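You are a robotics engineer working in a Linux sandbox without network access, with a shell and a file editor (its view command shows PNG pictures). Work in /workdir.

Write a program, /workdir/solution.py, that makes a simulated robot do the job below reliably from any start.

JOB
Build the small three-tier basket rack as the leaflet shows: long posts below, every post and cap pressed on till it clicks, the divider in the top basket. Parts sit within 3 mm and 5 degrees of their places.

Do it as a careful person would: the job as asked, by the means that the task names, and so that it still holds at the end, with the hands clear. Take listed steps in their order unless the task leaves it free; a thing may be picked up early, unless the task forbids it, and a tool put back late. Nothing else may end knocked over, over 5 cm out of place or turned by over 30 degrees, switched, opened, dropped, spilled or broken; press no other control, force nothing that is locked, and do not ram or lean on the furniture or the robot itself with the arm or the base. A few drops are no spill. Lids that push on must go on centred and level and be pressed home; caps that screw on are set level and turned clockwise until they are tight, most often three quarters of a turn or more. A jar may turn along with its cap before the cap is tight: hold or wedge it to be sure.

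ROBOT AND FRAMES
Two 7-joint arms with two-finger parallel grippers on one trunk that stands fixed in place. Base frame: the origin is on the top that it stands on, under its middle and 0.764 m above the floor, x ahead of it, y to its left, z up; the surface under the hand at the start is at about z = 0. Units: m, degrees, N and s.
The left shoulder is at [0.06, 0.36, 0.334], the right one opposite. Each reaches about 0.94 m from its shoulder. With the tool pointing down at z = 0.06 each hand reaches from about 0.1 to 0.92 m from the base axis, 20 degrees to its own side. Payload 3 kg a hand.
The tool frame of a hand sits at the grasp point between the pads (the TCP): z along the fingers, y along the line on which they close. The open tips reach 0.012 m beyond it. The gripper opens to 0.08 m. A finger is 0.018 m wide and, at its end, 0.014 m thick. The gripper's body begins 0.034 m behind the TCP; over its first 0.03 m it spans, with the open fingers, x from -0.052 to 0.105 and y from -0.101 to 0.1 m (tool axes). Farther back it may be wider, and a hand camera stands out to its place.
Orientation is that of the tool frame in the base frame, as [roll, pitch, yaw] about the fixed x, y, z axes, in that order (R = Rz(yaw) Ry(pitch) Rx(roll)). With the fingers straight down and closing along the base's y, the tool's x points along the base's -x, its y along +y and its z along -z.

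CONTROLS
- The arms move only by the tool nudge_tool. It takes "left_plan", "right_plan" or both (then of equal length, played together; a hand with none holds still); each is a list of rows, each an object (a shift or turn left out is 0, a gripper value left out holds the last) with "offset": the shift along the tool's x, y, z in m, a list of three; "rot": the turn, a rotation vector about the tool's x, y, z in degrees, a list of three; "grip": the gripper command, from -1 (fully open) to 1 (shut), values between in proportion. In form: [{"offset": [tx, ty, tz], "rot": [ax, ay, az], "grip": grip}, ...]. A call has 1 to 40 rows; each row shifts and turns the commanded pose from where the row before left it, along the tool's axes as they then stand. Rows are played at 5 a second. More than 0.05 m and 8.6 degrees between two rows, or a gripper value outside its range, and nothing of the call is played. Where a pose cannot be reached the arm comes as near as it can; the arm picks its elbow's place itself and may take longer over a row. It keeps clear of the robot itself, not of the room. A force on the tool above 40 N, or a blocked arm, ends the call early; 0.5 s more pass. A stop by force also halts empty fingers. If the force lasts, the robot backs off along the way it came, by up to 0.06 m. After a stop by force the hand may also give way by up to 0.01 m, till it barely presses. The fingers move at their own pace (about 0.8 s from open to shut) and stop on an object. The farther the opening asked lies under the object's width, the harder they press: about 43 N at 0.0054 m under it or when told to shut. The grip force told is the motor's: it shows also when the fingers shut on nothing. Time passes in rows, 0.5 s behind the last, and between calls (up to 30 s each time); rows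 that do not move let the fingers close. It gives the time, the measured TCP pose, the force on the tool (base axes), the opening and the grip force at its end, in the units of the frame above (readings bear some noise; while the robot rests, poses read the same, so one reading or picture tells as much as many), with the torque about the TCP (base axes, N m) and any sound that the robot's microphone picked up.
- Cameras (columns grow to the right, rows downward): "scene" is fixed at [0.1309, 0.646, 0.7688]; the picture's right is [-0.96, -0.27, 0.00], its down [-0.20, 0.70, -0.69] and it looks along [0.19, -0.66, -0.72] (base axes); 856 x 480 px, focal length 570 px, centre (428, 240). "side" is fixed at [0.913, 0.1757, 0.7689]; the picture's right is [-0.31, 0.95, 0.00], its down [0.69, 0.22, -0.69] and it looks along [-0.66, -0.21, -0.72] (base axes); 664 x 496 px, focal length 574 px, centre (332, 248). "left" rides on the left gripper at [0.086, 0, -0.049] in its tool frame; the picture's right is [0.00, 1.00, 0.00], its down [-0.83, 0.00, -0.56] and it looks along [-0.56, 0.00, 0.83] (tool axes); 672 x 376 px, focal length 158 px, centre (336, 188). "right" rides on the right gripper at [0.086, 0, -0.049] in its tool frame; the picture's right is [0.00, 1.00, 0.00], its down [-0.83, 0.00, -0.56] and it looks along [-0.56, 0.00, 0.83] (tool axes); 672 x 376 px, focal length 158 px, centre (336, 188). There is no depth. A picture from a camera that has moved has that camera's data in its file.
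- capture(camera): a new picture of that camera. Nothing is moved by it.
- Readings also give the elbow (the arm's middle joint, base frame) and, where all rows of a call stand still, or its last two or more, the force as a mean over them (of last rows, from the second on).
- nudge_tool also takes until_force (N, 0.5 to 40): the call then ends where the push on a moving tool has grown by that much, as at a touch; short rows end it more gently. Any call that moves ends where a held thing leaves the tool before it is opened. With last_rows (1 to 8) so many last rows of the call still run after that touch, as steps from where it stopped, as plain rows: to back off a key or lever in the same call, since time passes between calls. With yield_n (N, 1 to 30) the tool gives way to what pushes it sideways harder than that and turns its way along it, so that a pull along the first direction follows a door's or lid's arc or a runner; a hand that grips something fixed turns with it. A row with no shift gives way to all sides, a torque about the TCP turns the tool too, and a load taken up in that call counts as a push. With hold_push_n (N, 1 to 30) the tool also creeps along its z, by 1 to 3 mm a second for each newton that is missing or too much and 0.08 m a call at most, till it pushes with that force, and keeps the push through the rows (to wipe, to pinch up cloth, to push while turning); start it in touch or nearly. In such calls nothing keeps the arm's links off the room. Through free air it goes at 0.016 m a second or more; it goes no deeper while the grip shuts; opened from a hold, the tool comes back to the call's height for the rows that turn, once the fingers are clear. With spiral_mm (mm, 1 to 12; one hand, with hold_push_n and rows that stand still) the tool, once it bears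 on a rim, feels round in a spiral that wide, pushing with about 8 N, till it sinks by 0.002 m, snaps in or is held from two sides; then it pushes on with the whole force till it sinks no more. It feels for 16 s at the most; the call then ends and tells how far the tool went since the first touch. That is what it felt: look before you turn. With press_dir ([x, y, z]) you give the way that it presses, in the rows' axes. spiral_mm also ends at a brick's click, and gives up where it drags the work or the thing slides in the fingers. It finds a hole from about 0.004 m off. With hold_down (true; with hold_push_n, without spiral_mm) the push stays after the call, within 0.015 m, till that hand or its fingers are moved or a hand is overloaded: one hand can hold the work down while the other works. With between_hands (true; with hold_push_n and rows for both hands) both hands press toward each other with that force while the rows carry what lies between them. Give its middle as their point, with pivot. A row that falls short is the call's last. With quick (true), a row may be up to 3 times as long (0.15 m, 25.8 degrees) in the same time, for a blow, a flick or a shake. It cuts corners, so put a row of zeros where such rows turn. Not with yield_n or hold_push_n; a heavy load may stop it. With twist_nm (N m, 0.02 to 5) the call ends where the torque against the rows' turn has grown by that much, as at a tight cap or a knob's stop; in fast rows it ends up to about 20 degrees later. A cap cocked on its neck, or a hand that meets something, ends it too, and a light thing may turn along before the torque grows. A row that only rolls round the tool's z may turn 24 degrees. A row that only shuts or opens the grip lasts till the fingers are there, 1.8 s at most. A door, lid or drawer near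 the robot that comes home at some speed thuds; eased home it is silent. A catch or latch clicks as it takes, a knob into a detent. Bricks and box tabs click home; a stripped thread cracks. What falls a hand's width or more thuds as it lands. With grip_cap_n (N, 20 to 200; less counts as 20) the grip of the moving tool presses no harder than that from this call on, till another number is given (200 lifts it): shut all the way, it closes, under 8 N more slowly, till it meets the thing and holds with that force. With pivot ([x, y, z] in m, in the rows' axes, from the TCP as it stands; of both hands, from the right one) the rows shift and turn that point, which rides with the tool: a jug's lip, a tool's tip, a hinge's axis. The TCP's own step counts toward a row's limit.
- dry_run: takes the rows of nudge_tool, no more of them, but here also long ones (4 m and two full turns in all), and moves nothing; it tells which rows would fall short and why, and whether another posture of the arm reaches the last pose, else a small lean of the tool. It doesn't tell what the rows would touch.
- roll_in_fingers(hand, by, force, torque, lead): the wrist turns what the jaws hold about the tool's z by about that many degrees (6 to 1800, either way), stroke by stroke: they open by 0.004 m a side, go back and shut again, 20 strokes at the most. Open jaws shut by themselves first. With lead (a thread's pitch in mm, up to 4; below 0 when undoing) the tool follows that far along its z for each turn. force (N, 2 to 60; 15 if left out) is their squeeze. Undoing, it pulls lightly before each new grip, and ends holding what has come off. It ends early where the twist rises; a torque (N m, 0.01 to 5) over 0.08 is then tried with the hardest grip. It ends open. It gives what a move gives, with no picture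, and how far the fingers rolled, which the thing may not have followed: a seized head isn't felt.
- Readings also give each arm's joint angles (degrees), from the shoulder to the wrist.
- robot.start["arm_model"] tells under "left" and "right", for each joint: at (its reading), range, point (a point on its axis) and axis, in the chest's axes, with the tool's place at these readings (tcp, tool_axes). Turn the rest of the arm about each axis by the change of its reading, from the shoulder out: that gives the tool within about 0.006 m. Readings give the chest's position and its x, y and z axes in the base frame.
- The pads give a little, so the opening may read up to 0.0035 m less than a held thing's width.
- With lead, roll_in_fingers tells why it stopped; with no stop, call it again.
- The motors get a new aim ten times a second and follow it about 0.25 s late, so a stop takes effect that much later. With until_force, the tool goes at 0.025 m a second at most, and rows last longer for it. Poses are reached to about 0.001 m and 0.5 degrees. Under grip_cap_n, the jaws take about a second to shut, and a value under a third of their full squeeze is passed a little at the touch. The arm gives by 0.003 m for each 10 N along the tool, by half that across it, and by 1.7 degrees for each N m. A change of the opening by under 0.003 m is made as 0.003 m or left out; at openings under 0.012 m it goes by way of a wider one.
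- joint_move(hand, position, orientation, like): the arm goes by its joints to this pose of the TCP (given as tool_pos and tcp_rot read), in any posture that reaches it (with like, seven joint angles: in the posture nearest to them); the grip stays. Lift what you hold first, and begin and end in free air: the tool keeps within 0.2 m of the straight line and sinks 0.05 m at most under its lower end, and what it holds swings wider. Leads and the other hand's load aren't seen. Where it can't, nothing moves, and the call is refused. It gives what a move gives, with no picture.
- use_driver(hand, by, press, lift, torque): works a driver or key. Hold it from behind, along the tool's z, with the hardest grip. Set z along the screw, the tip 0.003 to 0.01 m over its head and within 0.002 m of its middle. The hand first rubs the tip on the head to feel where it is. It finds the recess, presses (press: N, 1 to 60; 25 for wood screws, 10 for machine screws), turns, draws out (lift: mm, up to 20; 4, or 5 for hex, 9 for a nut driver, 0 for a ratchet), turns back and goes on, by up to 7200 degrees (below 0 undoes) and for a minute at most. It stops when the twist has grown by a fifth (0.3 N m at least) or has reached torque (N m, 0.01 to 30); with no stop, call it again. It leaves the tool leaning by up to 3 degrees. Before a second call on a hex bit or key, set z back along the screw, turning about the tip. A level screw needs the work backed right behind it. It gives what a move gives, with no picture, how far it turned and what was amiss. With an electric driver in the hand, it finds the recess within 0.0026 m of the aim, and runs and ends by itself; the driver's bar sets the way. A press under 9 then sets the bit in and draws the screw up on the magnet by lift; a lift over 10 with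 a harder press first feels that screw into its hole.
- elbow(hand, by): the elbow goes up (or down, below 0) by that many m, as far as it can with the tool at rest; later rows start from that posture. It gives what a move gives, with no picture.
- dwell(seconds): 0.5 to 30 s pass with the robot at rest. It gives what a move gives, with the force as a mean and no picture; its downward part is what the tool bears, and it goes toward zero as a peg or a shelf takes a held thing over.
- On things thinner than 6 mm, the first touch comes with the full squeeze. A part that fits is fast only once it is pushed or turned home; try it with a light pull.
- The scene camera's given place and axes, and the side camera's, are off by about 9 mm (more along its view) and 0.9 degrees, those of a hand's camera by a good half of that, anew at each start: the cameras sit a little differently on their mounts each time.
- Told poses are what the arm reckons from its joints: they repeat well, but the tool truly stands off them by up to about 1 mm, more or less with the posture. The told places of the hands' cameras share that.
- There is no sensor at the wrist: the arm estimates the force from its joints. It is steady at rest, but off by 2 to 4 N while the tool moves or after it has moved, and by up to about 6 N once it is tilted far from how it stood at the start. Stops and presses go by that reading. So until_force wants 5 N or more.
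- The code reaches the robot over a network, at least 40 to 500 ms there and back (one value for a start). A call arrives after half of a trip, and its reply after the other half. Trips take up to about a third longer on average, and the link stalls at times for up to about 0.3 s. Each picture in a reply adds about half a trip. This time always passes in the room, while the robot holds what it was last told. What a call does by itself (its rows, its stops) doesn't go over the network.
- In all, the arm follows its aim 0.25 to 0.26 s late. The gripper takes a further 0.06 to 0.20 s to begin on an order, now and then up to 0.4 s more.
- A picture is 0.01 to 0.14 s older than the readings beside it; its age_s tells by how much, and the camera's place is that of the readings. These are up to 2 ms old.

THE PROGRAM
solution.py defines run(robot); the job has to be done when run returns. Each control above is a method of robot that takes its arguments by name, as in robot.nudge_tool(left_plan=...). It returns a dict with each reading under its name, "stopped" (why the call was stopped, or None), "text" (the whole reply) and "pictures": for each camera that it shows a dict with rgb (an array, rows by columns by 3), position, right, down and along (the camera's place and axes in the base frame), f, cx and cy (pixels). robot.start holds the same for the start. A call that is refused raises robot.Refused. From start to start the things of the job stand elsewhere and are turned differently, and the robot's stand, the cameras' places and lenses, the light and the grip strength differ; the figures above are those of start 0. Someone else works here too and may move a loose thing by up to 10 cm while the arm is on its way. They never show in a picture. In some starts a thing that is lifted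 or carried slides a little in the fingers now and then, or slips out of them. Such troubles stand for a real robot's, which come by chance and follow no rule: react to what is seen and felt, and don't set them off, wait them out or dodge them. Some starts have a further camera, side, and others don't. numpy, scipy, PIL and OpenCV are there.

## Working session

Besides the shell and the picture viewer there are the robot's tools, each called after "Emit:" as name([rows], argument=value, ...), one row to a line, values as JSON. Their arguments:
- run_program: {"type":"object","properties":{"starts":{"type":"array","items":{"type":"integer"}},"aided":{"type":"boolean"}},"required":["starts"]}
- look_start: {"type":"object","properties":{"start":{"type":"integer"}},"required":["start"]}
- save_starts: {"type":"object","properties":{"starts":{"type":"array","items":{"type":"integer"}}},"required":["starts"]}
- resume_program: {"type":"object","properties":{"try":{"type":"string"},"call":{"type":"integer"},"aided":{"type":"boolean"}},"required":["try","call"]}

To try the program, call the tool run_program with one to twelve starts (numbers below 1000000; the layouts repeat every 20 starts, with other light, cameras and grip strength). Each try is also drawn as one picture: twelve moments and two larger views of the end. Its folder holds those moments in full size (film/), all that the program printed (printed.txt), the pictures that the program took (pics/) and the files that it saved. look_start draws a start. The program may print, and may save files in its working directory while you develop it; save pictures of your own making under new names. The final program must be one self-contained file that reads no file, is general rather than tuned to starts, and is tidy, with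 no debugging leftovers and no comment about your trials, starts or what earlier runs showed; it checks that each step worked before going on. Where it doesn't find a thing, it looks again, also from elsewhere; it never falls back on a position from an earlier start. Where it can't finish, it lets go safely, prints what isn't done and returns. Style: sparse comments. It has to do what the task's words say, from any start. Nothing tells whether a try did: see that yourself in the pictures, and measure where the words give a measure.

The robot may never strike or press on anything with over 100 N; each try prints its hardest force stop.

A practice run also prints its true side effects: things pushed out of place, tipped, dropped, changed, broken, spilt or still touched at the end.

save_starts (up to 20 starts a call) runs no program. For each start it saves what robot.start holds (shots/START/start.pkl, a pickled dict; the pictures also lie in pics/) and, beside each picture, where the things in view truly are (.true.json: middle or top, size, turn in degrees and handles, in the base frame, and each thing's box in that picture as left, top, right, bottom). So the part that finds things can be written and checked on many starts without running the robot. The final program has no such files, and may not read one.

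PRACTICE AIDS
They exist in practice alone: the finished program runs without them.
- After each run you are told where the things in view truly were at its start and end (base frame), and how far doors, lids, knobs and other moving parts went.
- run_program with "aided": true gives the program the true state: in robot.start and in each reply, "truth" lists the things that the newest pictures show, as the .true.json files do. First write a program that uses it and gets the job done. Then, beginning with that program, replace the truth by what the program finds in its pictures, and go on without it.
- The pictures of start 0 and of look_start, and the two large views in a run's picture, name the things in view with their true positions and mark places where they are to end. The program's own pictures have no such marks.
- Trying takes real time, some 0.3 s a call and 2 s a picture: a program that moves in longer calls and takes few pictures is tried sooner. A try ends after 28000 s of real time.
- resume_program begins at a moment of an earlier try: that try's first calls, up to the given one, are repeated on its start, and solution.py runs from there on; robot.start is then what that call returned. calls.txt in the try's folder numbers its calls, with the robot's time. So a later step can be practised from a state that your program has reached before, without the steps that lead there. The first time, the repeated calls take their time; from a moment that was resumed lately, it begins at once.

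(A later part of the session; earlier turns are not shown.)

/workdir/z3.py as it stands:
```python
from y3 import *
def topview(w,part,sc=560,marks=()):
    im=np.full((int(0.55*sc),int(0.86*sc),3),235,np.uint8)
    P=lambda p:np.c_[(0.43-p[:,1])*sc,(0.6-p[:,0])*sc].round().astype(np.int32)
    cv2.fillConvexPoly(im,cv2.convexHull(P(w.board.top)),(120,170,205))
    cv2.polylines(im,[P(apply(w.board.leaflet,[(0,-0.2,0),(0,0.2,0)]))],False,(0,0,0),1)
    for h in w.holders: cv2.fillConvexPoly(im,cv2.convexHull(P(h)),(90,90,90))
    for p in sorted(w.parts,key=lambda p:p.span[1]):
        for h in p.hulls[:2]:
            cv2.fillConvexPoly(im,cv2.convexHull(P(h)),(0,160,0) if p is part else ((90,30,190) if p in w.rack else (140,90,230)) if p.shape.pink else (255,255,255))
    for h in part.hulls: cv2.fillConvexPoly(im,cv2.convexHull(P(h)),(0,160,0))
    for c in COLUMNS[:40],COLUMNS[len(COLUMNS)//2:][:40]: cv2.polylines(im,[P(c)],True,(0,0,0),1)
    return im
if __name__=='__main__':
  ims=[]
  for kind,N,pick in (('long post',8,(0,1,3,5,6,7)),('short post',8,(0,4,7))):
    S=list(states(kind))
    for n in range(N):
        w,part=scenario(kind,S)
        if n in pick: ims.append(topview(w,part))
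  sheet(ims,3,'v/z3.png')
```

```bash
cd /workdir && cat src/e_plan.py
```

```text
OPENING = {'long post': 0.032, 'short post': 0.032, 'cap': 0.027, 'basket': 0.038, 'divider': 0.016}
PITCHES = (-25, -12, 0, 15, 30, 45)
EASY, TIGHT = 2.3, 3.0
OVER_LOOSE = 0.125

Grasp = namedtuple('Grasp', 'T opening drawback')
Move = namedtuple('Move', 'cost grasp arm part spot', defaults=[None])


def places():
    """The leaflet's steps: each kind with its places, as seen from the footed basket."""
    steps, z = [], 0.0
    for post in ('long post', 'short post'):
        steps.append((post, [pose((*c, z)) for c in CORNERS]))
        z += LENGTH[post] - SPIGOT + BOSS
        steps.append(('basket', [pose((0, 0, z))]))
    steps.append(('cap', [pose((*c, z)) for c in CORNERS]))
    return steps + [('divider', [pose((0, 0, z - BASKET_HEIGHT + FLOOR), turn('z', 90))])]


def spins(kind):
    """The turns about its own axis that leave a part as it was."""
    return [pose(rotation=turn('z', yaw)) for yaw in range(0, 360, 10 if kind in ROUND else 180)]


def grasps(part, light=False):
    """Tool poses in the part's axes, each with its drawback. Light ones serve only to put it elsewhere."""
    if part.fallen:
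        return fallen_grasps(part, light)
    kind, pitches = part.kind, (0, -10, 10, -20, 20, -30, 30, -45, 45, -60, 60)
    if kind == 'basket':
        # The pads take a wall under the rim's lip; the middle of the long walls bears the divider's guides.
        walls = [(0, -0.025, 0.061), (0, 0.025, 0.061), (90, 0, 0.0933)]
        found = [(pose(rotation=turn('z', side)) @ pose((x, y, 0), turn('x', -WALL_SLOPE))
                  @ pose(UP * -(0.0163 + abs(pitch) / 6000), pointing(yaw, pitch)), abs(pitch) / 10 + side / 200)
                 for (side, x, y), yaw, pitch in product(walls, (0, 180), (0, 15, -8))]
    elif kind == 'divider':
        found = [(pose((x, 0, 0.052 - abs(x) / 2.5), pointing(0, pitch)), abs(x) * 30 + abs(pitch) / 30)
                 for x in (0, -0.03, 0.03) for pitch in range(-40, 41, 5)]
    elif kind == 'cap':
        ways = product((0.0025, 0.006, 0.009), pitches[:7], (0, -12, 12)) if light else product([0.0025], pitches, [0])
        found = [(pose((0, 0, tips + overreach(pitch)), pointing(0, pitch, roll)),
                  abs(pitch) / 20 + abs(roll) / 8 + (tips - 0.0025) * 100) for tips, pitch, roll in ways]
    else:
        found = [(pose((0, 0, LENGTH[kind] - 0.028), pointing(0, pitch)), abs(pitch) / 20) for pitch in pitches]
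    return [Grasp(T, OPENING[kind], drawback) for T, drawback in found]


def stations(part):
    """Points on the axis of a post's or cap's thick part."""
    heights = (0.011, 0.015) if part.kind == 'cap' else np.linspace(0.01, LENGTH[part.kind] - SPIGOT - 0.008, 4)
    return apply(part.T, np.outer(heights, UP))


def fallen_grasps(part, light):
    """Grasps from above on a post or cap that lies. The hand has to turn onto its side to set it on the rack."""
    radius, ahead = RADIUS[part.kind], np.degrees(np.arctan2(part.T[1, 2], part.T[0, 2]))
    skews = range(0, 180, 15) if part.kind == 'cap' else (0, -20, 20, -40, 40, -55, 55)
    depths, found = [(0.0015, 0), (radius - 0.0025, 0), (radius - 0.0025, -9), (radius - 0.0025, 9)], []
    for station, (tips, roll), skew, side, pitch in product(stations(part), depths, skews, (0, 180), PITCHES):
        place = station + UP * (overreach(pitch) + tips - radius)
        T = inverse(part.T) @ pose(place, pointing(ahead + skew + side, pitch, roll))
        skin, held = apply(inverse(T), part.shape.skin), held_as(part.kind, T)
        sets = abs(skew) <= (0 if part.kind == 'cap' else 40) and held[2, 2] < 0.55 and apply(held, TIPS)[:, 2].min() > 0.0012
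        if (light or sets) and gap_to_boxes(skin, HAND) > 0.002:
            half = abs(skin[abs(skin[:, 0]) < 0.011, 1]).max()
            drawback = abs(T[2, 1]) + (tips - 0.0015) * 100 + abs(roll) / 30
            drawback += 0.6 + max(0.6 * held[2, 2], 2 * held[2, 2]) + 0.8 * (held[2, 0] < 0) if sets else 3
            found.append(Grasp(T, np.ceil(half / 0.002 + 2.2) * 0.004, drawback))
    return found


def touches(part):
    """Ways to set shut fingertips on a post or cap, to drag it."""
    crests = stations(part) + UP * RADIUS[part.kind] if part.fallen else [apply(part.T, UP * LENGTH[part.kind])]
    return [Grasp(inverse(part.T) @ pose(crest, pointing(yaw, pitch)) @ pose((0.009 * np.sign(pitch), 0, -0.012)),
                  0.0, abs(pitch) / 40) for crest, yaw, pitch in product(crests, range(0, 360, 15), PITCHES)]


def overreach(pitch):
    """How far the fingers of a leaning tool reach below its middle."""
    return 0.012 * np.cos(np.radians(pitch)) + 0.009 * abs(np.sin(np.radians(pitch)))


def rest(kind, grasp):
    """How a part so held is turned when it is put down: standing, if the hand leaves room for that."""
    if kind not in ROUND or grasp[2, 2] < -0.45 and apply(grasp, np.vstack([HAND_CORNERS, TIPS]))[:, 2].min() > 0.0015:
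        return np.eye(3)
    up = -unit(grasp[:3, 2] * (1, 1, 0))
    return np.array([UP, np.cross(up, UP), up])


def centred(kind, hold, grasp):
    """Where the shutting jaws bring a part that lies so in the tool's axes."""
    if kind in ROUND:
        axis = hold[:3, 2]
        touched = hold[:3, 3] - axis * (axis @ (hold[:3, 3] - UP * 0.004))
        swing = Rotation.align_vectors([axis * ((0, 1, 0) if kind == 'cap' and abs(axis[1]) > 0.75 else (1, 0, 1))], [axis])[0]
    else:
        touched, swing = (hold @ grasp)[:3, 3], Rotation.align_vectors([(0, 1, 0)], [(hold @ grasp)[:3, 1]])[0]
    return pose(touched * (1, 0, 1), swing.as_matrix()) @ pose(-touched) @ hold


def held_as(kind, grasp):
    return inverse(centred(kind, inverse(grasp), grasp))


def gap_to_boxes(points, boxes):
    low, high = np.array(boxes).transpose(1, 0, 2)[:, :, None]
    outside = np.maximum(np.maximum(low - points, points - high), 0)
    return np.sqrt((outside ** 2).sum(2).min(initial=1.0))


def pinch(gap, least, ample):
    """0 with ample room, 1 with the least that will do, inf with less."""
    return np.where(gap < least, np.inf, np.clip((ample - gap) / (ample - least), 0, 1) ** 2)


def column(y):
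    """Points round an arm's foot and shoulder, as far out as the other hand has to stay."""
    foot = lathe([(0.09, z) for z in np.arange(0.01, 0.24, 0.02)], sides=40)
    shoulder = np.array(lathe([(0.1, z) for z in np.arange(0.25, 0.46, 0.02)], sides=48)) * (1, 1.4, 1)
    return np.vstack([foot, shoulder]) + (0.06, y, 0)


COLUMNS = np.vstack([column(0.36), column(-0.36)])


class Room:
    """What an arm has to keep clear of: the parts, the board, what stands round it, and poses that have failed."""

    def __init__(self, board, parts, more=(), shunned=()):
        self.board, self.shunned = board, shunned
        points = np.vstack([apply(p.T, p.shape.skin) for p in parts] + [board.top[:1], *more])
        self.tree, self.points = cKDTree(points), np.vstack([points, COLUMNS[COLUMNS[:, 0] > 0.06]])

    def wrist_gap(self, balls):
        gaps = self.tree.query(balls, distance_upper_bound=0.12)[0]
        return np.minimum(gaps, self.board.headroom(balls)[1]).min(1) - 0.054

    def arm_strain(self, arm, poses, spare=0.0, seed=None):
        q, joints, axes, room = arm.solve(poses, seed)
        gap = self.wrist_gap(arm.balls(joints, axes)) - 2 * spare
        # A wrist close over the shoulder has the arm swing wildly.
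        stance = pinch(np.linalg.norm((joints[:, 4] - joints[:, 0])[:, :2], axis=1), 0.09, 0.14)
        return pinch(room, 4, 30) + 2 * pinch(gap, 0.008, 0.045) + stance + ((q[:, 6] - arm.range[6].mean()) / 250) ** 2

    def hand_strain(self, poses, opening, load=None, spare=0.0):
        pieces = [(finger_boxes(opening), 0.001, 0.012), (HAND, 0.003, 0.02)] + ([([load], 0.0, 0.01)] if load else [])
        cost = np.zeros(len(poses))
        for boxes, least, ample in pieces:
            corners = np.vstack([box(*b) for b in boxes]) @ poses[:, :3, :3].transpose(0, 2, 1) + poses[:, None, :3, 3]
            height, around = self.board.headroom(corners)
            cost += pinch(height.min(1) - spare, least, 2 * least + 1e-4) + pinch(around.min(1) - spare, least, ample)
        for i in np.flatnonzero(np.isfinite(cost)):
            local = apply(inverse(poses[i]), self.points)
            for boxes, least, ample in pieces:
                low, high = np.min(boxes, (0, 1)) - ample - spare, np.max(boxes, (0, 1)) + ample + spare
                near = local[((local > low) & (local < high)).all(1)]
                cost[i] += pinch(gap_to_boxes(near, boxes) - spare, least, ample)
        return cost

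    def strain(self, arm, poses, opening, load=None, spare=0.0):
        """How tight each tool pose is, for room and for reach; inf where it will not do."""
        poses = np.asarray(poses)
        cost = self.hand_strain(poses, opening, load, spare)
        open_ = np.isfinite(cost)
        if open_.any():
            cost[open_] += self.arm_strain(arm, poses[open_], spare)
        return cost

    def easiest(self, arm, poses, opening, extra=0.0, spare=0.0):
        """The easiest of the poses that the tool can come straight down to: (strain, index)."""
        poses = np.asarray(poses)
        extra = np.zeros(len(poses)) + extra
        for T in self.shunned:
            near = np.linalg.norm(poses[:, :3, 3] - T[:3, 3], axis=1) < 0.02
            extra += 1.5 * (near & ((poses[:, :3, :3] * T[:3, :3]).sum((1, 2)) > 2.75))
        cost, checked = self.strain(arm, poses, opening, spare=spare) + extra, set()
        while np.isfinite(cost.min()) and cost.argmin() not in checked:
            i = cost.argmin()
            shaft = [raised(poses[i], h) for h in np.arange(0, max(0.28 - poses[i][2, 3], 0.05), 0.02)]
            cost[i] = self.strain(arm, shaft, opening, spare=spare).max() + extra[i]
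            checked.add(i)
        return cost.min(), cost.argmin()


class World:
    """What is known of the parts, and the moves that this allows."""

    def __init__(self, arms):
        self.arms, self.board = arms, None
        self.rack, self.loose, self.to_do, self.shunned, self.holders = [], [], places(), [], []

    @property
    def parts(self):
        return self.rack + self.loose

    def missing(self):
        return list((Counter(KIT) - Counter(p.kind for p in self.parts)).elements())

    def note_holders(self):
        """The posts and the divider come on little holders, which stay on the board."""
        for part in self.loose:
            if 'post' in part.kind or part.kind == 'divider':
                skin = part.shape.skin
                self.holders.append(apply(part.T, skin[skin[:, 2] < 0.004]) + UP * 0.006)

    def clearance(self):
        """The height above which nothing can be that has been moved or has fallen."""
        return max(p.span[1] for p in self.rack) + 0.1 if self.rack and 'basket' in self.missing() else OVER_LOOSE

    def room(self, without=None, steps=0, more=()):
        """The room as it is, or as it will be so many steps on."""
        built = [Part(kind, self.rack[0].T @ T) for kind, Ts in self.to_do[:steps] for T in Ts if kind != 'cap']
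        kinds = [kind for kind, _ in self.to_do]
        gone = set(kinds[:steps]) - set(kinds[steps:])
        parts = [p for p in self.parts if p is not without and p.kind not in gone]
        return Room(self.board, built + parts, [*more, *self.holders], self.shunned)

    @staticmethod
    def take(room, arm, part, choices):
        """The easiest of these grasps, in any spin."""
        turns, moves = [np.eye(4)] if part.fallen else spins(part.kind), [Move(np.inf, None, arm, part)]
        for opening in sorted({g.opening for g in choices}):
            turned = [g._replace(T=spin @ g.T) for g in choices if g.opening == opening for spin in turns]
            cost, i = room.easiest(arm, [part.T @ g.T for g in turned], opening, [g.drawback for g in turned])
            moves.append(Move(cost, turned[i], arm, part))
        return min(moves, key=lambda m: m.cost)

    def reach(self, room, part, choices):
        """The easiest of these grasps, for either arm."""
        return min((self.take(room, arm, part, choices) for arm in self.arms), key=lambda m: m.cost)

    def put(self, room, arm, kind, targets, grasp, spare=0.0):
        """The easiest way to bring a part so held to one of the targets: (strain, target's index, spin)."""
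        choices = list(product(range(len(targets)), spins(kind)))
        poses = np.array([targets[k] @ spin @ grasp for k, spin in choices])
        # The camera sees most of the rack from outside it.
        outward = unit((poses[:, :3, 3] - self.rack[0].middle) * (1, 1, 0))
        lens = unit(poses[:, :3, :3] @ CAMERA[:3, 3] * (1, 1, 0))
        cost, i = room.easiest(arm, poses, OPENING[kind], 0.2 * (1 - (lens * outward).sum(1)), spare)
        return (cost, *choices[i])

    def mounting_move(self, parts, last_arm):
        """The easiest way to bring one of these parts to an open place of the present step."""
        kind, slots = self.to_do[0]
        targets, moves = [self.rack[0].T @ T for T in slots], []
        for part in [p for p in parts if p.kind == kind]:
            room, choices = self.room(part), sorted(grasps(part), key=lambda g: g.drawback)
            for arm, choice in product(self.arms, choices):
                # What stands close to the rack only gets harder to reach, so it goes first.
                bias = 0.4 * (arm is not last_arm) + 8 * np.linalg.norm((part.middle - self.rack[0].middle)[:2])
                if bias + choice.drawback < min([m.cost for m in moves], default=np.inf):
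                    move = self.take(room, arm, part, [choice])
                    if bias + move.cost < min([m.cost for m in moves], default=np.inf):
                        more = self.put(room, arm, kind, targets, held_as(kind, move.grasp.T))[0]
                        moves.append(move._replace(cost=bias + move.cost + more))
        return min((m for m in moves if np.isfinite(m.cost)), key=lambda m: m.cost, default=None)

    def touch(self, arm, part, more=()):
        """The easiest way to set shut fingertips on a post or cap of the rack: (strain, tool pose)."""
        top, leans = apply(part.T, (0, 0, LENGTH[part.kind])), (0, -10, 10, -20, 20)
        poses = np.array([pose(top - 0.012 * R[:, 2], R) for R in
                          (pointing(*angles) for angles in product(range(0, 360, 20), leans, leans))])
        outward = unit((top - self.rack[0].middle) * (1, 1, 0))
        drawback = (np.arccos(np.minimum(-poses[:, 2, 2], 1)) / 0.3) ** 2 + 0.6 * (1 - poses[:, :3, 0] @ outward)
        cost, i = self.room(part, more=more).easiest(arm, poses, 0.0, drawback)
        return cost, poses[i]

    def touch_both(self, pair):
        """The easiest way to have a hand on each of two parts: (arm, part, tool pose) for each."""
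        ways = []
        for (first, second), (one, other) in product((self.arms, self.arms[::-1]), (pair, pair[::-1])):
            if (one.middle[1] - other.middle[1]) * first.side > -0.03:
                cost, A = self.touch(first, one)
                more, B = self.touch(second, other, [first.skin(A)])
                ways.append((cost + more, [(first, one, A), (second, other, B)]))
        cost, way = min(ways, key=lambda w: w[0])
        return way if np.isfinite(cost) else None

    def horizon(self, kind):
        """In how many steps a part that is put down has to be taken again, and whether a light grasp will do then."""
        steps = [k for k, _ in self.to_do].index(kind)
        # There is most free board for the caps, and the rack is still low, just before the short posts go on.
        return (steps - 2, True) if kind == 'cap' and steps > 2 else (steps, False)

    def strays(self):
        """The loose posts and caps that are in a basket, or lie and are either wanted now or out of reach."""
        def stuck(part):
            return not np.isfinite(self.reach(self.room(part), part, grasps(part, light=True)).cost)

        return [part for part in self.loose if part.kind in ROUND and (
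            any(p.covers(part.middle) for p in self.parts) or part.fallen and (part.kind == self.to_do[0][0] or stuck(part)))]

    def freeing_move(self, parts):
        """A move that brings one of these posts or caps further into the open."""
        for part in parts:
            room, choices = self.room(part), grasps(part, light=True)
            move = self.reach(room, part, choices)
            if np.isfinite(move.cost):
                spot = self.free_spot(move.arm, part, move.grasp.T)[1]
                if spot is not None:
                    return move._replace(spot=spot)
                choices = [g for g in choices if g.drawback < move.grasp.drawback - 1]
            move = self.dragging_move(room, part, choices)
            if move:
                return move
        return None

    def slides(self, room, part):
        """The shifts by which a post or cap can slide without meeting anything, the shortest first."""
        skin, found = apply(part.T, part.shape.skin), []
        gap, ground = min(room.tree.query(skin)[0].min() - 0.0005, 0.003), self.board.ground(skin).max()
        ways = [unit(part.T[:3, 2] * (s, s, 0)) for s in (1, -1)]
        for way in ways if part.fallen else [turn('z', yaw)[:, 0] for yaw in range(0, 360, 30)]:
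            for distance in np.arange(0.02, 0.21, 0.02):
                swept = np.vstack([skin + way * (distance - back) for back in (0, 0.007, 0.014)])
                level = self.board.ground(swept).max() <= ground <= self.board.ground(part.middle + way * distance)
                if not level or room.tree.query(swept)[0].min() < gap:
                    break
                found.append(way * distance)
        return sorted(found, key=np.linalg.norm)

    def dragging_move(self, room, part, wanted):
        """A move that slides a post or cap under the fingertips to where one of the wanted grasps has room."""
        choices = touches(part)
        poses = np.array([part.T @ g.T for g in choices])
        extras = [room.strain(arm, poses, 0.0) + [g.drawback for g in choices] for arm in self.arms]
        for shift in self.slides(room, part) if wanted and np.isfinite(extras).any() else ():
            moved = Part(part.kind, shifted(part.T, shift))
            then = self.reach(room, moved, wanted)
            if not np.isfinite(then.cost) or then.cost > then.grasp.drawback + 2:
                continue
            for arm, extra in zip(self.arms, np.array(extras)):
                for s in np.linspace(0, 1, int(np.linalg.norm(shift) / 0.015) + 2)[1:]:
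                    open_ = np.isfinite(extra)
                    extra[open_] += room.strain(arm, pose(shift * s) @ poses[open_], 0.0) / 4 if open_.any() else 0
                cost, i = room.easiest(arm, poses, 0.0, extra)
                if np.isfinite(cost):
                    return Move(cost, choices[i], arm, part, moved.T)
        return None

    def clearing_move(self):
        """A move that takes a cap away from where the growing rack would shut it in."""
        ways, last = [], len(self.to_do) - 2
        for cap in [p for p in self.loose if p.kind == 'cap' and last > 0 and p.cleared_at != last]:
            steps, light = self.horizon('cap')
            in_the_end = self.reach(self.room(cap, last), cap, grasps(cap)).cost
            if in_the_end > EASY:
                move = self.reach(self.room(cap), cap, grasps(cap, light=True))
                later = self.reach(self.room(cap, steps), cap, grasps(cap, light)).cost if light else in_the_end
                if np.isfinite(move.cost) and (not light or later > max(move.cost + 0.7, TIGHT)):
                    ways.append((move, later))
        for move, later in sorted(ways, key=lambda w: w[0].cost):
            more, spot = self.free_spot(move.arm, move.part, move.grasp.T)
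            move.part.cleared_at = last
            if more + 0.3 < later:
                return move._replace(spot=spot)
        return None

    def free_spot(self, arm, part, grasp):
        """Where on the board a part can be put now and be taken again when its turn comes: (strain, pose)."""
        held, best = held_as(part.kind, grasp), (np.inf, None)
        turned, (steps, light) = rest(part.kind, held), self.horizon(part.kind)
        now, later = self.room(part), self.room(part, steps)
        choices = [g for g in grasps(Part(part.kind, pose(rotation=turned)), light) if g.drawback < 1.2]
        cells = GRID[::10, ::10].reshape(-1, 3) + UP * BOARD_Z
        free = (self.board.margin(cells) > 0.018) & (cKDTree(now.points[:, :2]).query(cells[:, :2])[0] > 0.026)
        cells = cells[free & ~np.any([p.covers(cells) for p in self.parts if p is not part], axis=0)]
        away = np.minimum(np.linalg.norm(cells - self.rack[0].middle, axis=1), 0.27)
        inside = np.minimum(self.board.margin(cells), 0.045)
        for rank, cell in enumerate(cells[np.argsort(np.linalg.norm(cells - part.middle, axis=1) - 6 * (away + inside))]):
            spots = self.fitting(now, part, cell, turned)
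            cost, i = now.easiest(arm, [T @ held for T in spots], OPENING[part.kind]) if spots else (np.inf, 0)
            if cost < best[0]:
                again = self.reach(later, Part(part.kind, spots[i]), choices).cost
                cost = max(cost, again + 2 * (again > EASY and not light))
                best = min(best, (cost, spots[i]), key=lambda b: b[0])
            if best[0] < 1.3 + rank / 80:
                break
        return best

    def fitting(self, room, part, cell, turned):
        """The poses over that spot of the board at which the part, so turned, stays clear of everything."""
        corners = part.shape.vertices @ turned.T
        half, middle = np.ptp(corners, axis=0) / 2, (corners.min(0) + corners.max(0)) / 2
        near = room.points[np.linalg.norm((room.points - cell)[:, :2], axis=1) < np.linalg.norm(half) + 0.02]
        frames = [pose(cell, turn('z', yaw)) for yaw in range(0, 360, 10)]
        return [F @ pose(UP * half[2] - middle, turned) for F in frames
                if self.board.margin(apply(F, box(-half, half))).min() > 0.004
                and gap_to_boxes(apply(inverse(F), near) * (1, 1, 0), [(-half, half)]) > 0.012]

    def attach(self, part, place):
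        """Counts a part to the rack."""
        slots = self.to_do[0][1]
        slots.pop(np.argmin([apart(part.kind, place, T) for T in slots]))
        part.T = self.rack[0].T @ place
        self.loose.remove(part)
        self.rack.append(part)

    def detach(self, part):
        self.to_do[0][1].append(inverse(self.rack[0].T) @ part.T)
        self.rack.remove(part)
```

```bash
cd /workdir && sed -n 1,330p src/f_job.py
```

```text
GRIPPED = {'long post': 0.0148, 'short post': 0.0148, 'cap': 0.0177, 'basket': 0.003, 'divider': 0.003}
ENTRY = {'long post': PEG, 'short post': SPIGOT - BOSS, 'cap': SPIGOT - BOSS, 'basket': SPIGOT, 'divider': 0.030}
SEARCH = [(0, 0), (0, 0), (1.2, 0), (-1.2, 0), (0, 1.0), (0, -1.0), (2.4, 0), (-2.4, 0)]
SEATED = {'long post': 0.005, 'short post': 0.005, 'cap': 0.005, 'basket': 0.0025, 'divider': 0.003}
ATTEMPTS, SIDE_MOVES = 8, 10


class Job:
    def __init__(self, robot):
        self.link = Link(robot)
        self.world = World([Arm(self.link, 'left'), Arm(self.link, 'right')])
        self.arm = self.helper = self.held = self.hold = self.grasped = self.trying = None
        self.tours, self.side_moves, self.errand = 0, Counter(), False

    # Getting about

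    def park(self, arm):
        rest = pose((0.40, 0.62 * arm.side, 0.5), pointing(30 * arm.side))
        way = self.route(arm, rest, arm.opening) if self.world.board else None
        arm.move(way[0] if way else raised(arm.aim, max(0.36 - arm.aim[2, 3], 0.001)))
        for goal in way[1:-2] if way else ():
            arm.cross(goal)
        arm.cross(rest)
        # With the shoulder square, the other hand can come closest to it.
        arm.take_posture(arm.solve([rest], arm.joints + arm.joints[0] * np.array([-1, 0, 1, 0, 0, 0, 0]))[0][0])

    def use(self, arm):
        """Makes this the working arm, with the other one out of the way."""
        for other in (self.helper, self.arm):
            if other not in (arm, None):
                self.park(other)
        self.arm, self.helper = arm, None

    def load(self):
        """The box round the held part, in the tool's axes."""
        if self.held:
            corners = apply(self.hold, self.held.shape.vertices)
            return corners.min(0), corners.max(0)
        return None

    def route(self, arm, goal, opening):
        """Up, across and down to the goal, by the lowest way that has room; None if there is none."""
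        start, load = arm.aim, self.load() if arm is self.arm else None
        room = self.world.room(self.held, more=[a.skin(a.T) for a in (self.arm, self.helper) if a not in (arm, None)])
        under = np.vstack([box(*b) for b in HAND + finger_boxes(opening) + [load] if b])
        step = difference(goal, start)
        if np.linalg.norm(step[:2]) < 0.012 and np.linalg.norm(step[3:]) < 0.15:
            return [goal]
        lowest = self.world.clearance() - min((under @ T[2, :3]).min() for T in (start, goal))
        middle = (start[:3, 3] + goal[:3, 3]) / 2
        # Near the arms' columns there may be no room to turn, so ways round by the open middle are tried too.
        detours = [[]] + [[pose((x, y, 0), T[:3, :3])] for x, y in ((0.38, middle[1]), (0.38, 0)) for T in (goal, start)]
        levels = np.arange(min(max(min(start[2, 3], goal[2, 3]), lowest), 0.55), 0.56, 0.025)

        def lifted(T):
            poses = [raised(T, max(z - T[2, 3], 0)) for z in levels]
            highest = np.flatnonzero(arm.solve(poses)[3] > 6).max(initial=0)
            return [poses[min(i, highest)] for i in range(len(poses))]

        for stops in (list(stops) for detour in detours for stops in zip(*map(lifted, (start, *detour, goal)))):
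            path = [T for A, B in zip(stops, stops[1:]) for T in arm.between(A, B)]
            if np.isfinite(room.strain(arm, path[:-1] or path, opening, load, 0.012)).all():
                return stops + [goal]
        return None

    def follow(self, way, opening=None):
        for i, goal in enumerate(way):
            if len(way) == 1 or np.linalg.norm(difference(goal, self.arm.aim)) > 0.002:
                (self.arm.cross if 0 < i < len(way) - 1 else self.arm.move)(goal, opening=opening)

    def travel(self, goal, opening=None):
        way = self.route(self.arm, goal, self.arm.opening if opening is None else opening)
        if way is None:
            raise Trouble(f'no free way for the {self.arm.name} arm')
        self.follow(way, opening)

    # Looking

    def look(self):
        """A picture of the scene. What is in the hand is measured in it first, and then left out."""
        view, part = self.arm.look(), self.held
        if part:
            self.check_grip()
            part.T = view.tool @ self.grasped
            fit_held(view, part, self.world.parts)
            self.hold = inverse(view.tool) @ part.T
            view.free *= view.uncovered(part.hulls, 4)
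        return view

    def look_from(self, poses):
        """A picture from the first of the poses that has room; none if none has."""
        opening = self.arm.opening if self.held else 0.08
        strains = self.world.room(self.held).strain(self.arm, poses, opening, self.load(), 0.015)
        for goal, strain in zip(poses, strains):
            way = self.route(self.arm, goal, opening) if strain < 4 and goal[2, 3] > self.world.clearance() else None
            if way:
                self.follow(way, None if self.held else opening)
                return [self.look()]
        return []

    def look_down(self, spot, yaw, pitch=0):
        return self.look_from([pose((*spot[:2], z + 0.08 * bool(self.held)), pointing(yaw, pitch))
                               for z in (0.18, 0.22, 0.27, 0.32, 0.37)])

    def tour(self, arm):
        """Pictures of the board's middle and of the end that is far from this arm; each tour sees it anew."""
        self.use(arm)
        variant = (0, 1, -1)[self.tours // 2 % 3]
        self.tours += 1
        far, middle, near = apply(self.world.board.T, [(0.03 + 0.04 * variant, (0.03 * variant - 0.22) * arm.side, 0),
                                                       (0.02 + 0.04 * variant, 0, 0), (-0.03, 0, 0)])
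        yaws = (np.array([30, -90, -210]) + 30 * variant) * arm.side
        stops = [(far, yaw) for yaw in yaws] + [(middle, yaw) for yaw in yaws[::-1]] + [(middle, 0, 30), (near, 0, -15)]
        return [view for stop in stops for view in self.look_down(*stop)]

    def first_survey(self):
        """Finds the board and the baskets, and calibrates both hand cameras on them."""
        world, views = self.world, []
        for arm in world.arms:
            self.park(arm)
        self.use(world.arms[0])
        for y in (0.2, 0.0, -0.2):
            self.arm.cross(pose((0.38, y, 0.38), pointing(0, 25)), opening=0.08)
            views.append(self.arm.look())
        learn_wood(self.arm.camera, views)
        world.board = Board(views)
        for arm in world.arms:
            seen = self.tour(arm)
            learn_wood(arm.camera, seen)
            views += seen
        spots = [T for T in basket_spots(views, 0.057) if world.board.margin(T[:3, 3]) > -0.03]
        if len(spots) < 3:
            raise Trouble('not all baskets are in sight')
        baskets, cameras = [Part('basket', T) for T in spots[:3]], [arm.camera for arm in world.arms]
        fit([Body([b], (10, 10, 4, 0.5, 0.5, 5)) for b in baskets], views, baskets, (12, 12, 8, 8, 5, 5, 3, 2), cameras)
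        baskets.sort(key=lambda b: -b.T[2, 3])
        baskets = [standing(kind, b.T) for kind, b in zip(('footed basket', 'basket', 'basket'), baskets)]
        fit([resting(b) for b in baskets], views, baskets, (3, 2, 2), cameras)
        if min(share(baskets, [v for v in views if v.camera is c], baskets) for c in cameras) < 0.55:
            raise Trouble('the hand cameras do not agree about the baskets')
        for view in views:
            view.grade()
        world.board = Board(views)
        world.board.find_leaflet(views, unhidden(views, baskets))
        world.rack, world.loose = baskets[:1], baskets[1:]
        world.loose += find_standing(views, world.board, world.parts, world.missing())
        world.note_holders()
        self.find(views)

    def track_rack(self, views, reaches=(5, 3, 2, 2), tilt=0.25):
        """Measures the rack's place; tells how well it shows there."""
        rack = self.world.rack
        level = standing('footed basket', rack[0].T).T @ inverse(rack[0].T)
        for part in rack:
            part.T = level @ part.T
        fit([Body(rack, (4, 4, 0.5 + tilt, tilt, tilt, 2))], views, self.world.parts, reaches)
        return share(rack, views, self.world.parts)

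    def refind_rack(self, views):
        """Measures the rack, and looks whether it has been moved if it shows badly; False if it is nowhere."""
        world, rack = self.world, self.world.rack
        top = max((p for p in rack if p.shape.pink), key=lambda p: p.T[2, 3])
        best = self.track_rack(views), [p.T for p in rack]
        shape, was = [inverse(top.T) @ p.T for p in rack], rack[0].T
        for spot, spin in product(basket_spots(views, top.T[2, 3]) if best[0] < 0.6 else (), spins('basket')):
            if not any(p.covers(spot[:3, 3]) for p in world.loose if p is not self.held):
                for part, T in zip(rack, shape):
                    part.T = spot @ spin @ T
                sure, moved = self.track_rack(views, reaches=(8, 5, 3, 2)), difference(rack[0].T, was)
                sure -= 0.3 * np.linalg.norm(moved[:2]) + 0.01 * abs(moved[5])
                if sure > max(best[0], 0.4):
                    best = sure, [p.T for p in rack]
        for part, T in zip(rack, best[1]):
            part.T = T
        return best[0] > 0.35

    def update(self, views):
        """Measures the known parts anew and forgets those that are gone; False if the rack does not show."""
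        world = self.world
        for part in [p for p in world.loose if p is not self.held]:
            close, part.cleared_at = nearest(views, part.middle, 8), None
            fit([resting(part)], close, world.parts, (4, 2, 2))
            if absent([part], close, world.parts, 0.4):
                world.loose.remove(part)
        if not self.refind_rack(views):
            return False
        for part in [p for p in world.rack if p.kind == world.to_do[0][0] and p.kind in ROUND and not p.clicked]:
            if absent([part], nearest(views, part.middle, 8), world.parts):
                world.detach(part)
        return True

    def find(self, views):
        """Finds the missing parts, and counts to the rack any that sits in an open place."""
        world, known = self.world, len(self.world.loose)
        world.loose += find_standing(views, world.board, world.parts, world.missing())
        world.loose += find_fallen(views, world.board, world.parts, world.missing())
        for part in world.loose[known:]:
            self.sight(part, views)
            self.adopt(part)

    def sight(self, part, views):
        """Settles how a part lies, from these pictures and the earlier ones of it."""
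        part.sightings = nearest(part.sightings + views, part.middle, 6)
        if part.kind == 'cap':
            right_way_up(part, part.sightings, self.world.parts)
        bed(part, part.sightings, self.world.parts)

    def adopt(self, part):
        kind, slots = self.world.to_do[0]
        for place in [T @ spin for T in slots for spin in spins(kind)] if part.kind == kind else ():
            if apart(kind, self.world.rack[0].T @ place, part.T) < SEATED[kind]:
                self.world.attach(part, place)
                return True
        return False

    def look_round(self):
        """Pictures from three sides of the spot under the hand."""
        board = self.world.board.T
        here = apply(board, np.clip(apply(inverse(board), self.arm.T[:3, 3]), (-0.03, -0.25, 0), (0.05, 0.25, 0)))
        return [view for yaw in (30, -90, -210) for view in self.look_down(here, yaw * self.arm.side)]

    def survey(self):
        """Looks round from where the hand is, and all over if something is missing."""
        world = self.world
        if not world.rack:
            return self.first_survey()
        views = self.look_round()
        rack_shows = self.update(views)
        if rack_shows and world.missing() and not self.held:
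            self.find(views)
        if (not rack_shows or world.missing()) and not self.held:
            views += [view for arm in sorted(world.arms, key=lambda a: a is not self.arm) for view in self.tour(arm)]
            self.update(views)
            self.find(views)
            if not self.update(views):
                raise Trouble('the rack is not to be found')

    # Taking and setting

    def approach(self, move):
        """Brings the fingers over a part and measures it from there; returns the tool's goal."""
        arm, part, world = move.arm, move.part, self.world
        self.use(arm)
        for _ in range(3):
            goal, was = part.T @ move.grasp.T, part.T
            self.trying = goal
            self.travel(raised(goal, part.span[1] + 0.026 - goal[2, 3]), move.grasp.opening)
            view = arm.look()
            fit([resting(part)], [view], world.parts, (6, 4, 2, 2))
            if absent([part], [view], world.parts):
                raise Trouble(f'the {part.kind} is no longer where it was')
            if part.kind == 'cap' and (part.fallen or part.sightings):
                self.recheck(part, view)
            if apart(part.kind, part.T, was) < 0.005:
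                break
        arm.take_posture(arm.solve([arm.T])[0][0])
        return part.T @ move.grasp.T

    def recheck(self, cap, view):
        """Makes sure from close by that a cap has its foot where it seemed to."""
        twin = Part('cap', cap.T)
        right_way_up(twin, [view] + cap.sightings[:3], [p for p in self.world.parts if p is not cap])
        if twin.T[:3, 2] @ cap.T[:3, 2] < 0.8:
            cap.T, self.trying = twin.T, None
            self.sight(cap, [view])
            raise Trouble('the cap lies otherwise than it seemed')

    def take(self, move):
        arm, part, goal = move.arm, move.part, self.approach(move)
        arm.settle(raised(goal, arm.T[2, 3] - goal[2, 3] - 0.008), 0.0008)
        if not arm.descend(goal[2, 3] + arm.aim[2, 3] - arm.T[2, 3]):
            raise Trouble(f'the fingers met something at the {part.kind}')
        arm.settle(goal, 0.0008)
        arm.grip(0)
        hold = centred(part.kind, inverse(arm.T) @ part.T, move.grasp.T)
        excess = arm.opening - GRIPPED[part.kind]
        if not -min(0.003, GRIPPED[part.kind] / 2) < excess < (0.01 if self.errand and part.fallen else 0.002):
            arm.grip(move.grasp.opening)
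            raise Trouble(f'the fingers did not shut on the {part.kind} as they should')
        self.held, self.hold, self.grasped, part.sightings = part, hold, hold, []
        arm.rise(0.03)
        self.check_grip()

    def gripped(self):
        return self.arm.opening > GRIPPED[self.held.kind] / 2

    def check_grip(self):
        if not self.gripped():
            raise Trouble(f'the {self.held.kind} has left the fingers')

    def drag(self, move):
        """Slides a part along the board under the shut fingertips."""
        arm, part, shift = move.arm, move.part, move.spot[:3, 3] - move.part.T[:3, 3]
        arm.settle(raised(self.approach(move), 0.005), 0.001)
        if arm.sink(0.01, 5, step=0.001):
            raise Trouble(f'the {part.kind} is not under the fingers')
        start = arm.T[:3, 3]
        arm.line(raised(arm.aim, -0.0015))
        arm.line(shifted(arm.aim, shift), step=0.005, until_force=12)
        part.T, part.sightings = shifted(part.T, (arm.T[:3, 3] - start) * (1, 1, 0)), []
        arm.rise(0.035)
        self.check_lie(part, True)

    def check_lie(self, part, unsteady):
        """Measures a part that has been let go; one that may have rolled is seen from all sides."""
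        views = self.look_round() if unsteady else [self.arm.look()]
        fit([resting(part)], views, self.world.parts, (6, 4, 2, 2))
        if unsteady:
            self.sight(part, views)
        if absent([part], views, self.world.parts):
            raise Trouble(f'the {part.kind} does not rest where it was left')

    def let_go(self):
        arm, part = self.arm, self.held
        part.T = arm.T @ self.hold
        arm.ease()
        arm.grip(max(OPENING[part.kind], arm.opening + 0.009))
        self.held = None
        arm.rise(part.span[1] + 0.035 - arm.T[2, 3])

    def put_down(self, spot=None):
        """Puts the held part on the board, at that pose or wherever there is room."""
        arm, part, world = self.arm, self.held, self.world
        if spot is None:
            spot = world.free_spot(arm, part, inverse(self.hold))[1]
        if spot is None:
            raise Trouble(f'there is no room for the {part.kind}')
        self.trying = spot @ inverse(self.hold)
        self.travel(raised(self.trying, 0.025))
```

```bash
cd /workdir && sed -n 331,540p src/f_job.py; cat z6.py
```

```text
        self.look()
        goal = spot @ inverse(self.hold)
        arm.move(raised(goal, 0.02))
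        if arm.descend(goal[2, 3] + 0.004):
            arm.sink(0.012, 5, step=0.001)
        self.let_go()
        part.T = spot
        self.check_lie(part, part.fallen)

    def hover(self, place, height):
        """Brings the held part that high over its place, with an eye on the rack; tells how well the rack shows."""
        arm, world, hold = self.arm, self.world, self.hold
        bulky = self.held.kind == 'basket'

        def tool(height):
            return raised(world.rack[0].T @ place, height) @ inverse(self.hold)

        def check(views):
            clear = self.track_rack(views)
            if absent(world.rack, views, world.parts, 0.42):
                raise Trouble('the rack is no longer where it was')
            if np.linalg.norm(difference(self.hold, hold)[3:]) > 0.1:
                raise Trouble(f'the {self.held.kind} has swung in the fingers')
            return clear

        if bulky:
            across = (world.rack[0].T[:3, 3] - tool(0)[:3, 3]) * (1, 1, 0)
            check(self.look_from([shifted(tool(height + h), across * k) for k in (1.3, 0.9) for h in (0.045, 0.075)]))
            self.travel(tool(height + 0.03))
            if not arm.descend(tool(height)[2, 3]):
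                raise Trouble('the basket met something over the rack')
            self.look()
            return 0.0
        self.travel(tool(height))
        return check([self.look()])

    def start_on(self, place):
        """Lowers the held part till it has begun to go onto its place on the rack."""
        arm, part, rack = self.arm, self.held, self.world.rack
        entry = ENTRY[part.kind]
        self.trying = rack[0].T @ place @ inverse(self.hold)
        over = max(p.span[1] for p in rack) + 0.012 - (rack[0].T @ place)[2, 3]
        if 'post' in part.kind and over > 0.05:
            self.hover(place, over)
        for offset in SEARCH:
            clear = self.hover(place, entry + 0.016)
            goal = shifted(rack[0].T @ place @ inverse(self.hold), upright(arm.T)[:3, :2] @ offset * 1e-3)
            arm.settle(raised(goal, entry + 0.010), 0.001)
            arm.settle(raised(goal, entry + 0.0035), 0.0004)
            free, hold = arm.push, self.hold
            if arm.sink(0.008, 6, step=0.0006) and arm.push < free + 4:
                # On a miss the rack may tip instead of pushing back, so a picture has to confirm it.
                view = self.look()
                steady = not clear or self.track_rack([view], tilt=3) > 0.7 * clear
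                off = difference(part.T, rack[0].T @ place)
                if steady and np.linalg.norm(off[:2]) < 0.003 and off[2] < entry - 0.002 and np.linalg.norm(off[3:5]) < 0.05:
                    self.hold = hold
                    return
            self.check_grip()
            arm.rise(0.02, step=0.004)
        raise Trouble(f'the {part.kind} does not go on')

    def mount(self):
        """Brings the held part to one of its open places and pushes it home."""
        arm, part, world = self.arm, self.held, self.world
        kind, slots = world.to_do[0]
        targets = [world.rack[0].T @ T for T in slots]
        cost, k, spin = world.put(world.room(part), arm, kind, targets, inverse(self.hold), spare=-0.001)
        if not np.isfinite(cost):
            raise Trouble(f'there is no room to set the {kind} as it is held')
        clicks, place = self.link.clicks, slots[k] @ spin
        self.start_on(place)
        for _ in range(3):
            left = difference(arm.T @ self.hold, world.rack[0].T @ place)[2]
            if left < SEATED[kind] or arm.push > 12 or arm.sink(left + 0.001, 5, step=0.0015):
                break
        # The bare footed basket would tip under a push on one corner; its posts are pressed in pairs.
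        if kind in ('short post', 'cap') and self.link.clicks == clicks and self.hold[2, 2] < -0.6:
            if not arm.press(30, 0.004) and arm.push < 6:
                raise Trouble(f'the {kind} meets nothing to go onto')
        part.clicked = self.link.clicks > clicks
        self.let_go()
        if kind in ROUND:
            world.attach(part, place)
            views = [arm.look()]
            self.track_rack(views)
            if not part.clicked and absent([part], views, world.parts):
                raise Trouble(f'the {kind} does not stay on')
            return
        views = self.look_round()
        self.track_rack(views)
        part.T = max((part.T, world.rack[0].T @ place), key=lambda T: self.bears_out(part, T, views))
        if self.bears_out(part, part.T, views) < 0.3 or not self.adopt(part):
            world.loose.remove(part)
            raise Trouble(f'the {kind} does not sit in its place')

    def bears_out(self, part, T, views):
        """Fits the part, starting from that pose, and tells how well it shows."""
        part.T = T
        fit([adrift(part)], views, self.world.parts, (4, 2, 2))
        return share([part], views, self.world.parts)

    def press_pair(self, part):
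        """Presses a post or cap home while the other hand holds down the opposite corner."""
        world = self.world
        opposite = max((p for p in world.rack if p.kind == part.kind), key=lambda p: np.linalg.norm(p.middle - part.middle))
        touches = world.touch_both([part, opposite])
        if not touches:
            raise Trouble(f'the hands cannot both get at the {part.kind}s')
        for arm, _, goal in sorted(touches, key=lambda t: t[0] is not self.arm):
            if arm is not self.arm:
                self.arm, self.helper = arm, self.arm
            self.trying = goal
            self.travel(raised(goal, 0.02), 0.0)
        for arm, one, goal in touches:
            arm.settle(raised(goal, 0.004), 0.001)
            if arm.sink(0.008, 5, step=0.001) and arm.push < 3:
                raise Trouble(f'the {one.kind} is not under the fingers')
        for arm, one, _ in touches:
            if not one.clicked:
                one.clicked = arm.press(35, 0.004)
                one.presses += not one.clicked and arm.push > 30
                arm.ease()
                if one.presses > 1:
                    print(f'A {one.kind} goes no deeper under a firm push, though no click was heard.')
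                    one.clicked = True
        for arm, _, _ in touches:
            arm.rise(0.025)
        self.track_rack([self.look()])
        if not (part.clicked and opposite.clicked):
            raise Trouble(f'a {part.kind} did not click')

    def step(self):
        world = self.world
        kind, slots = world.to_do[0]
        if not slots:
            unclicked = [p for p in world.rack if p.kind in ROUND and not p.clicked]
            return self.press_pair(unclicked[0]) if unclicked else world.to_do.pop(0)
        if not self.held:
            move = self.choose()
            self.errand = move.spot is not None
            self.side_moves[len(world.rack)] += self.errand
            if not move.grasp.opening:
                return self.drag(move)
            self.take(move)
            if self.errand:
                return self.put_down(move.spot)
        self.mount()

    def choose(self):
        """The next move: strays are seen to and caps cleared away before the rack grows round them."""
        world, (kind, slots) = self.world, self.world.to_do[0]
        aside = self.side_moves[len(world.rack)] < SIDE_MOVES
        strays = world.strays()
        move = (world.mounting_move(strays, self.arm)
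                or aside and world.freeing_move(strays)
                or aside and len(slots) == len(CORNERS) and world.clearing_move()
                or world.mounting_move([p for p in world.loose if p not in strays], self.arm)
                or aside and kind in ROUND and world.freeing_move([p for p in world.loose if p.kind == kind]))
        if not move:
            raise Trouble(f'no {kind} is within reach')
        return move

    def back_off(self):
        if self.held and not self.gripped():
            self.world.loose.remove(self.held)
            self.held = None
        for arm in filter(None, (self.arm, self.helper)):
            arm.aim = arm.T
            arm.rise(np.clip(0.3 - arm.T[2, 3], 0.02, 0.04))
        if self.arm:
            self.use(self.arm)

    def recover(self, regrip):
        self.back_off()
        self.survey()
        part = self.held
        if part and part.kind != 'divider' and (regrip or self.errand):
            self.put_down()
            self.survey()

    def build(self):
        world, setbacks = self.world, Counter()
        while world.to_do and setbacks[len(world.rack)] < ATTEMPTS:
            try:
                self.recover(regrip=setbacks[len(world.rack)] % 2 == 0)
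                while world.to_do:
                    self.step()
            except (Trouble, self.link.robot.Refused) as trouble:
                print(f'Looking again: {trouble}.')
                setbacks[len(world.rack)] += 1
                if self.trying is not None:
                    world.shunned.append(self.trying)
                self.trying = None

    def finish(self):
        """Puts down what is still held, takes the hands away and tells what is left undone."""
        for action in (self.back_off, lambda: self.held and self.put_down(), lambda: self.use(None)):
            try:
                action()
            except (Trouble, self.link.robot.Refused) as trouble:
                print(f'While clearing up: {trouble}.')
        left = [f'{kind} ({len(slots) or "not pressed home"})' for kind, slots in self.world.to_do]
        print('Not done: ' + ', '.join(left) + '.' if left else 'The rack is built.')


def run(robot):
    job = Job(robot)
    job.build()
    job.finish()
from z3 import *
def job_of(w,arm,part,hold):
    j=Job.__new__(Job); j.world=w; j.arm=arm; j.helper=None; j.held=part; j.hold=hold; return j
def jump(arm,way,start):
    path=[T for A,B in zip([start]+way,way) for T in arm.between(A,B)]
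    q=arm.solve(path)[0]; return abs(np.diff(q,axis=0)).max().round(), q[0].round().astype(int), q[-1].round().astype(int), len(path)
for kind in sys.argv[3:]:
    kind=kind.replace('_',' '); S=[s for s in states(kind) if s[0]['to_do'][0][0]==kind]
    for n in range(int(sys.argv[2])):
        w,part=scenario(kind,S); m=w.mounting_move([part],None)
        if not m: continue
        h=held_as(kind,m.grasp.T); arm=m.arm; slots=w.to_do[0][1]
        c,k,spin=w.put(w.room(part),arm,kind,[w.rack[0].T@T for T in slots],h)
        goal=raised(w.rack[0].T@slots[k]@spin,0.028)@h; start=arm.aim=raised(part.T@m.grasp.T,0.03)
        j=job_of(w,arm,part,inverse(h)); t=time.time(); way=j.route(arm,goal,0.015)
        print(kind,arm.name,'pitch %.0f'%np.degrees(np.arctan2(h[2,0],-h[2,2])),'put %.1f'%c,'dir',goal[:3,2].round(1),end=' ')
        print('NO WAY' if way is None else (len(way),'z %.2f'%way[1][2,3],*jump(arm,way,start)),'%.0fs'%(time.time()-t),end=' ')
        j.held=None; arm.aim=raised(goal,0.04); back=j.route(arm,pose((0.3,-0.2*arm.side,0.2),pointing(-90*arm.side)),0.032)
        print('back','NO WAY' if back is None else jump(arm,back,arm.aim)[0],flush=True)
```

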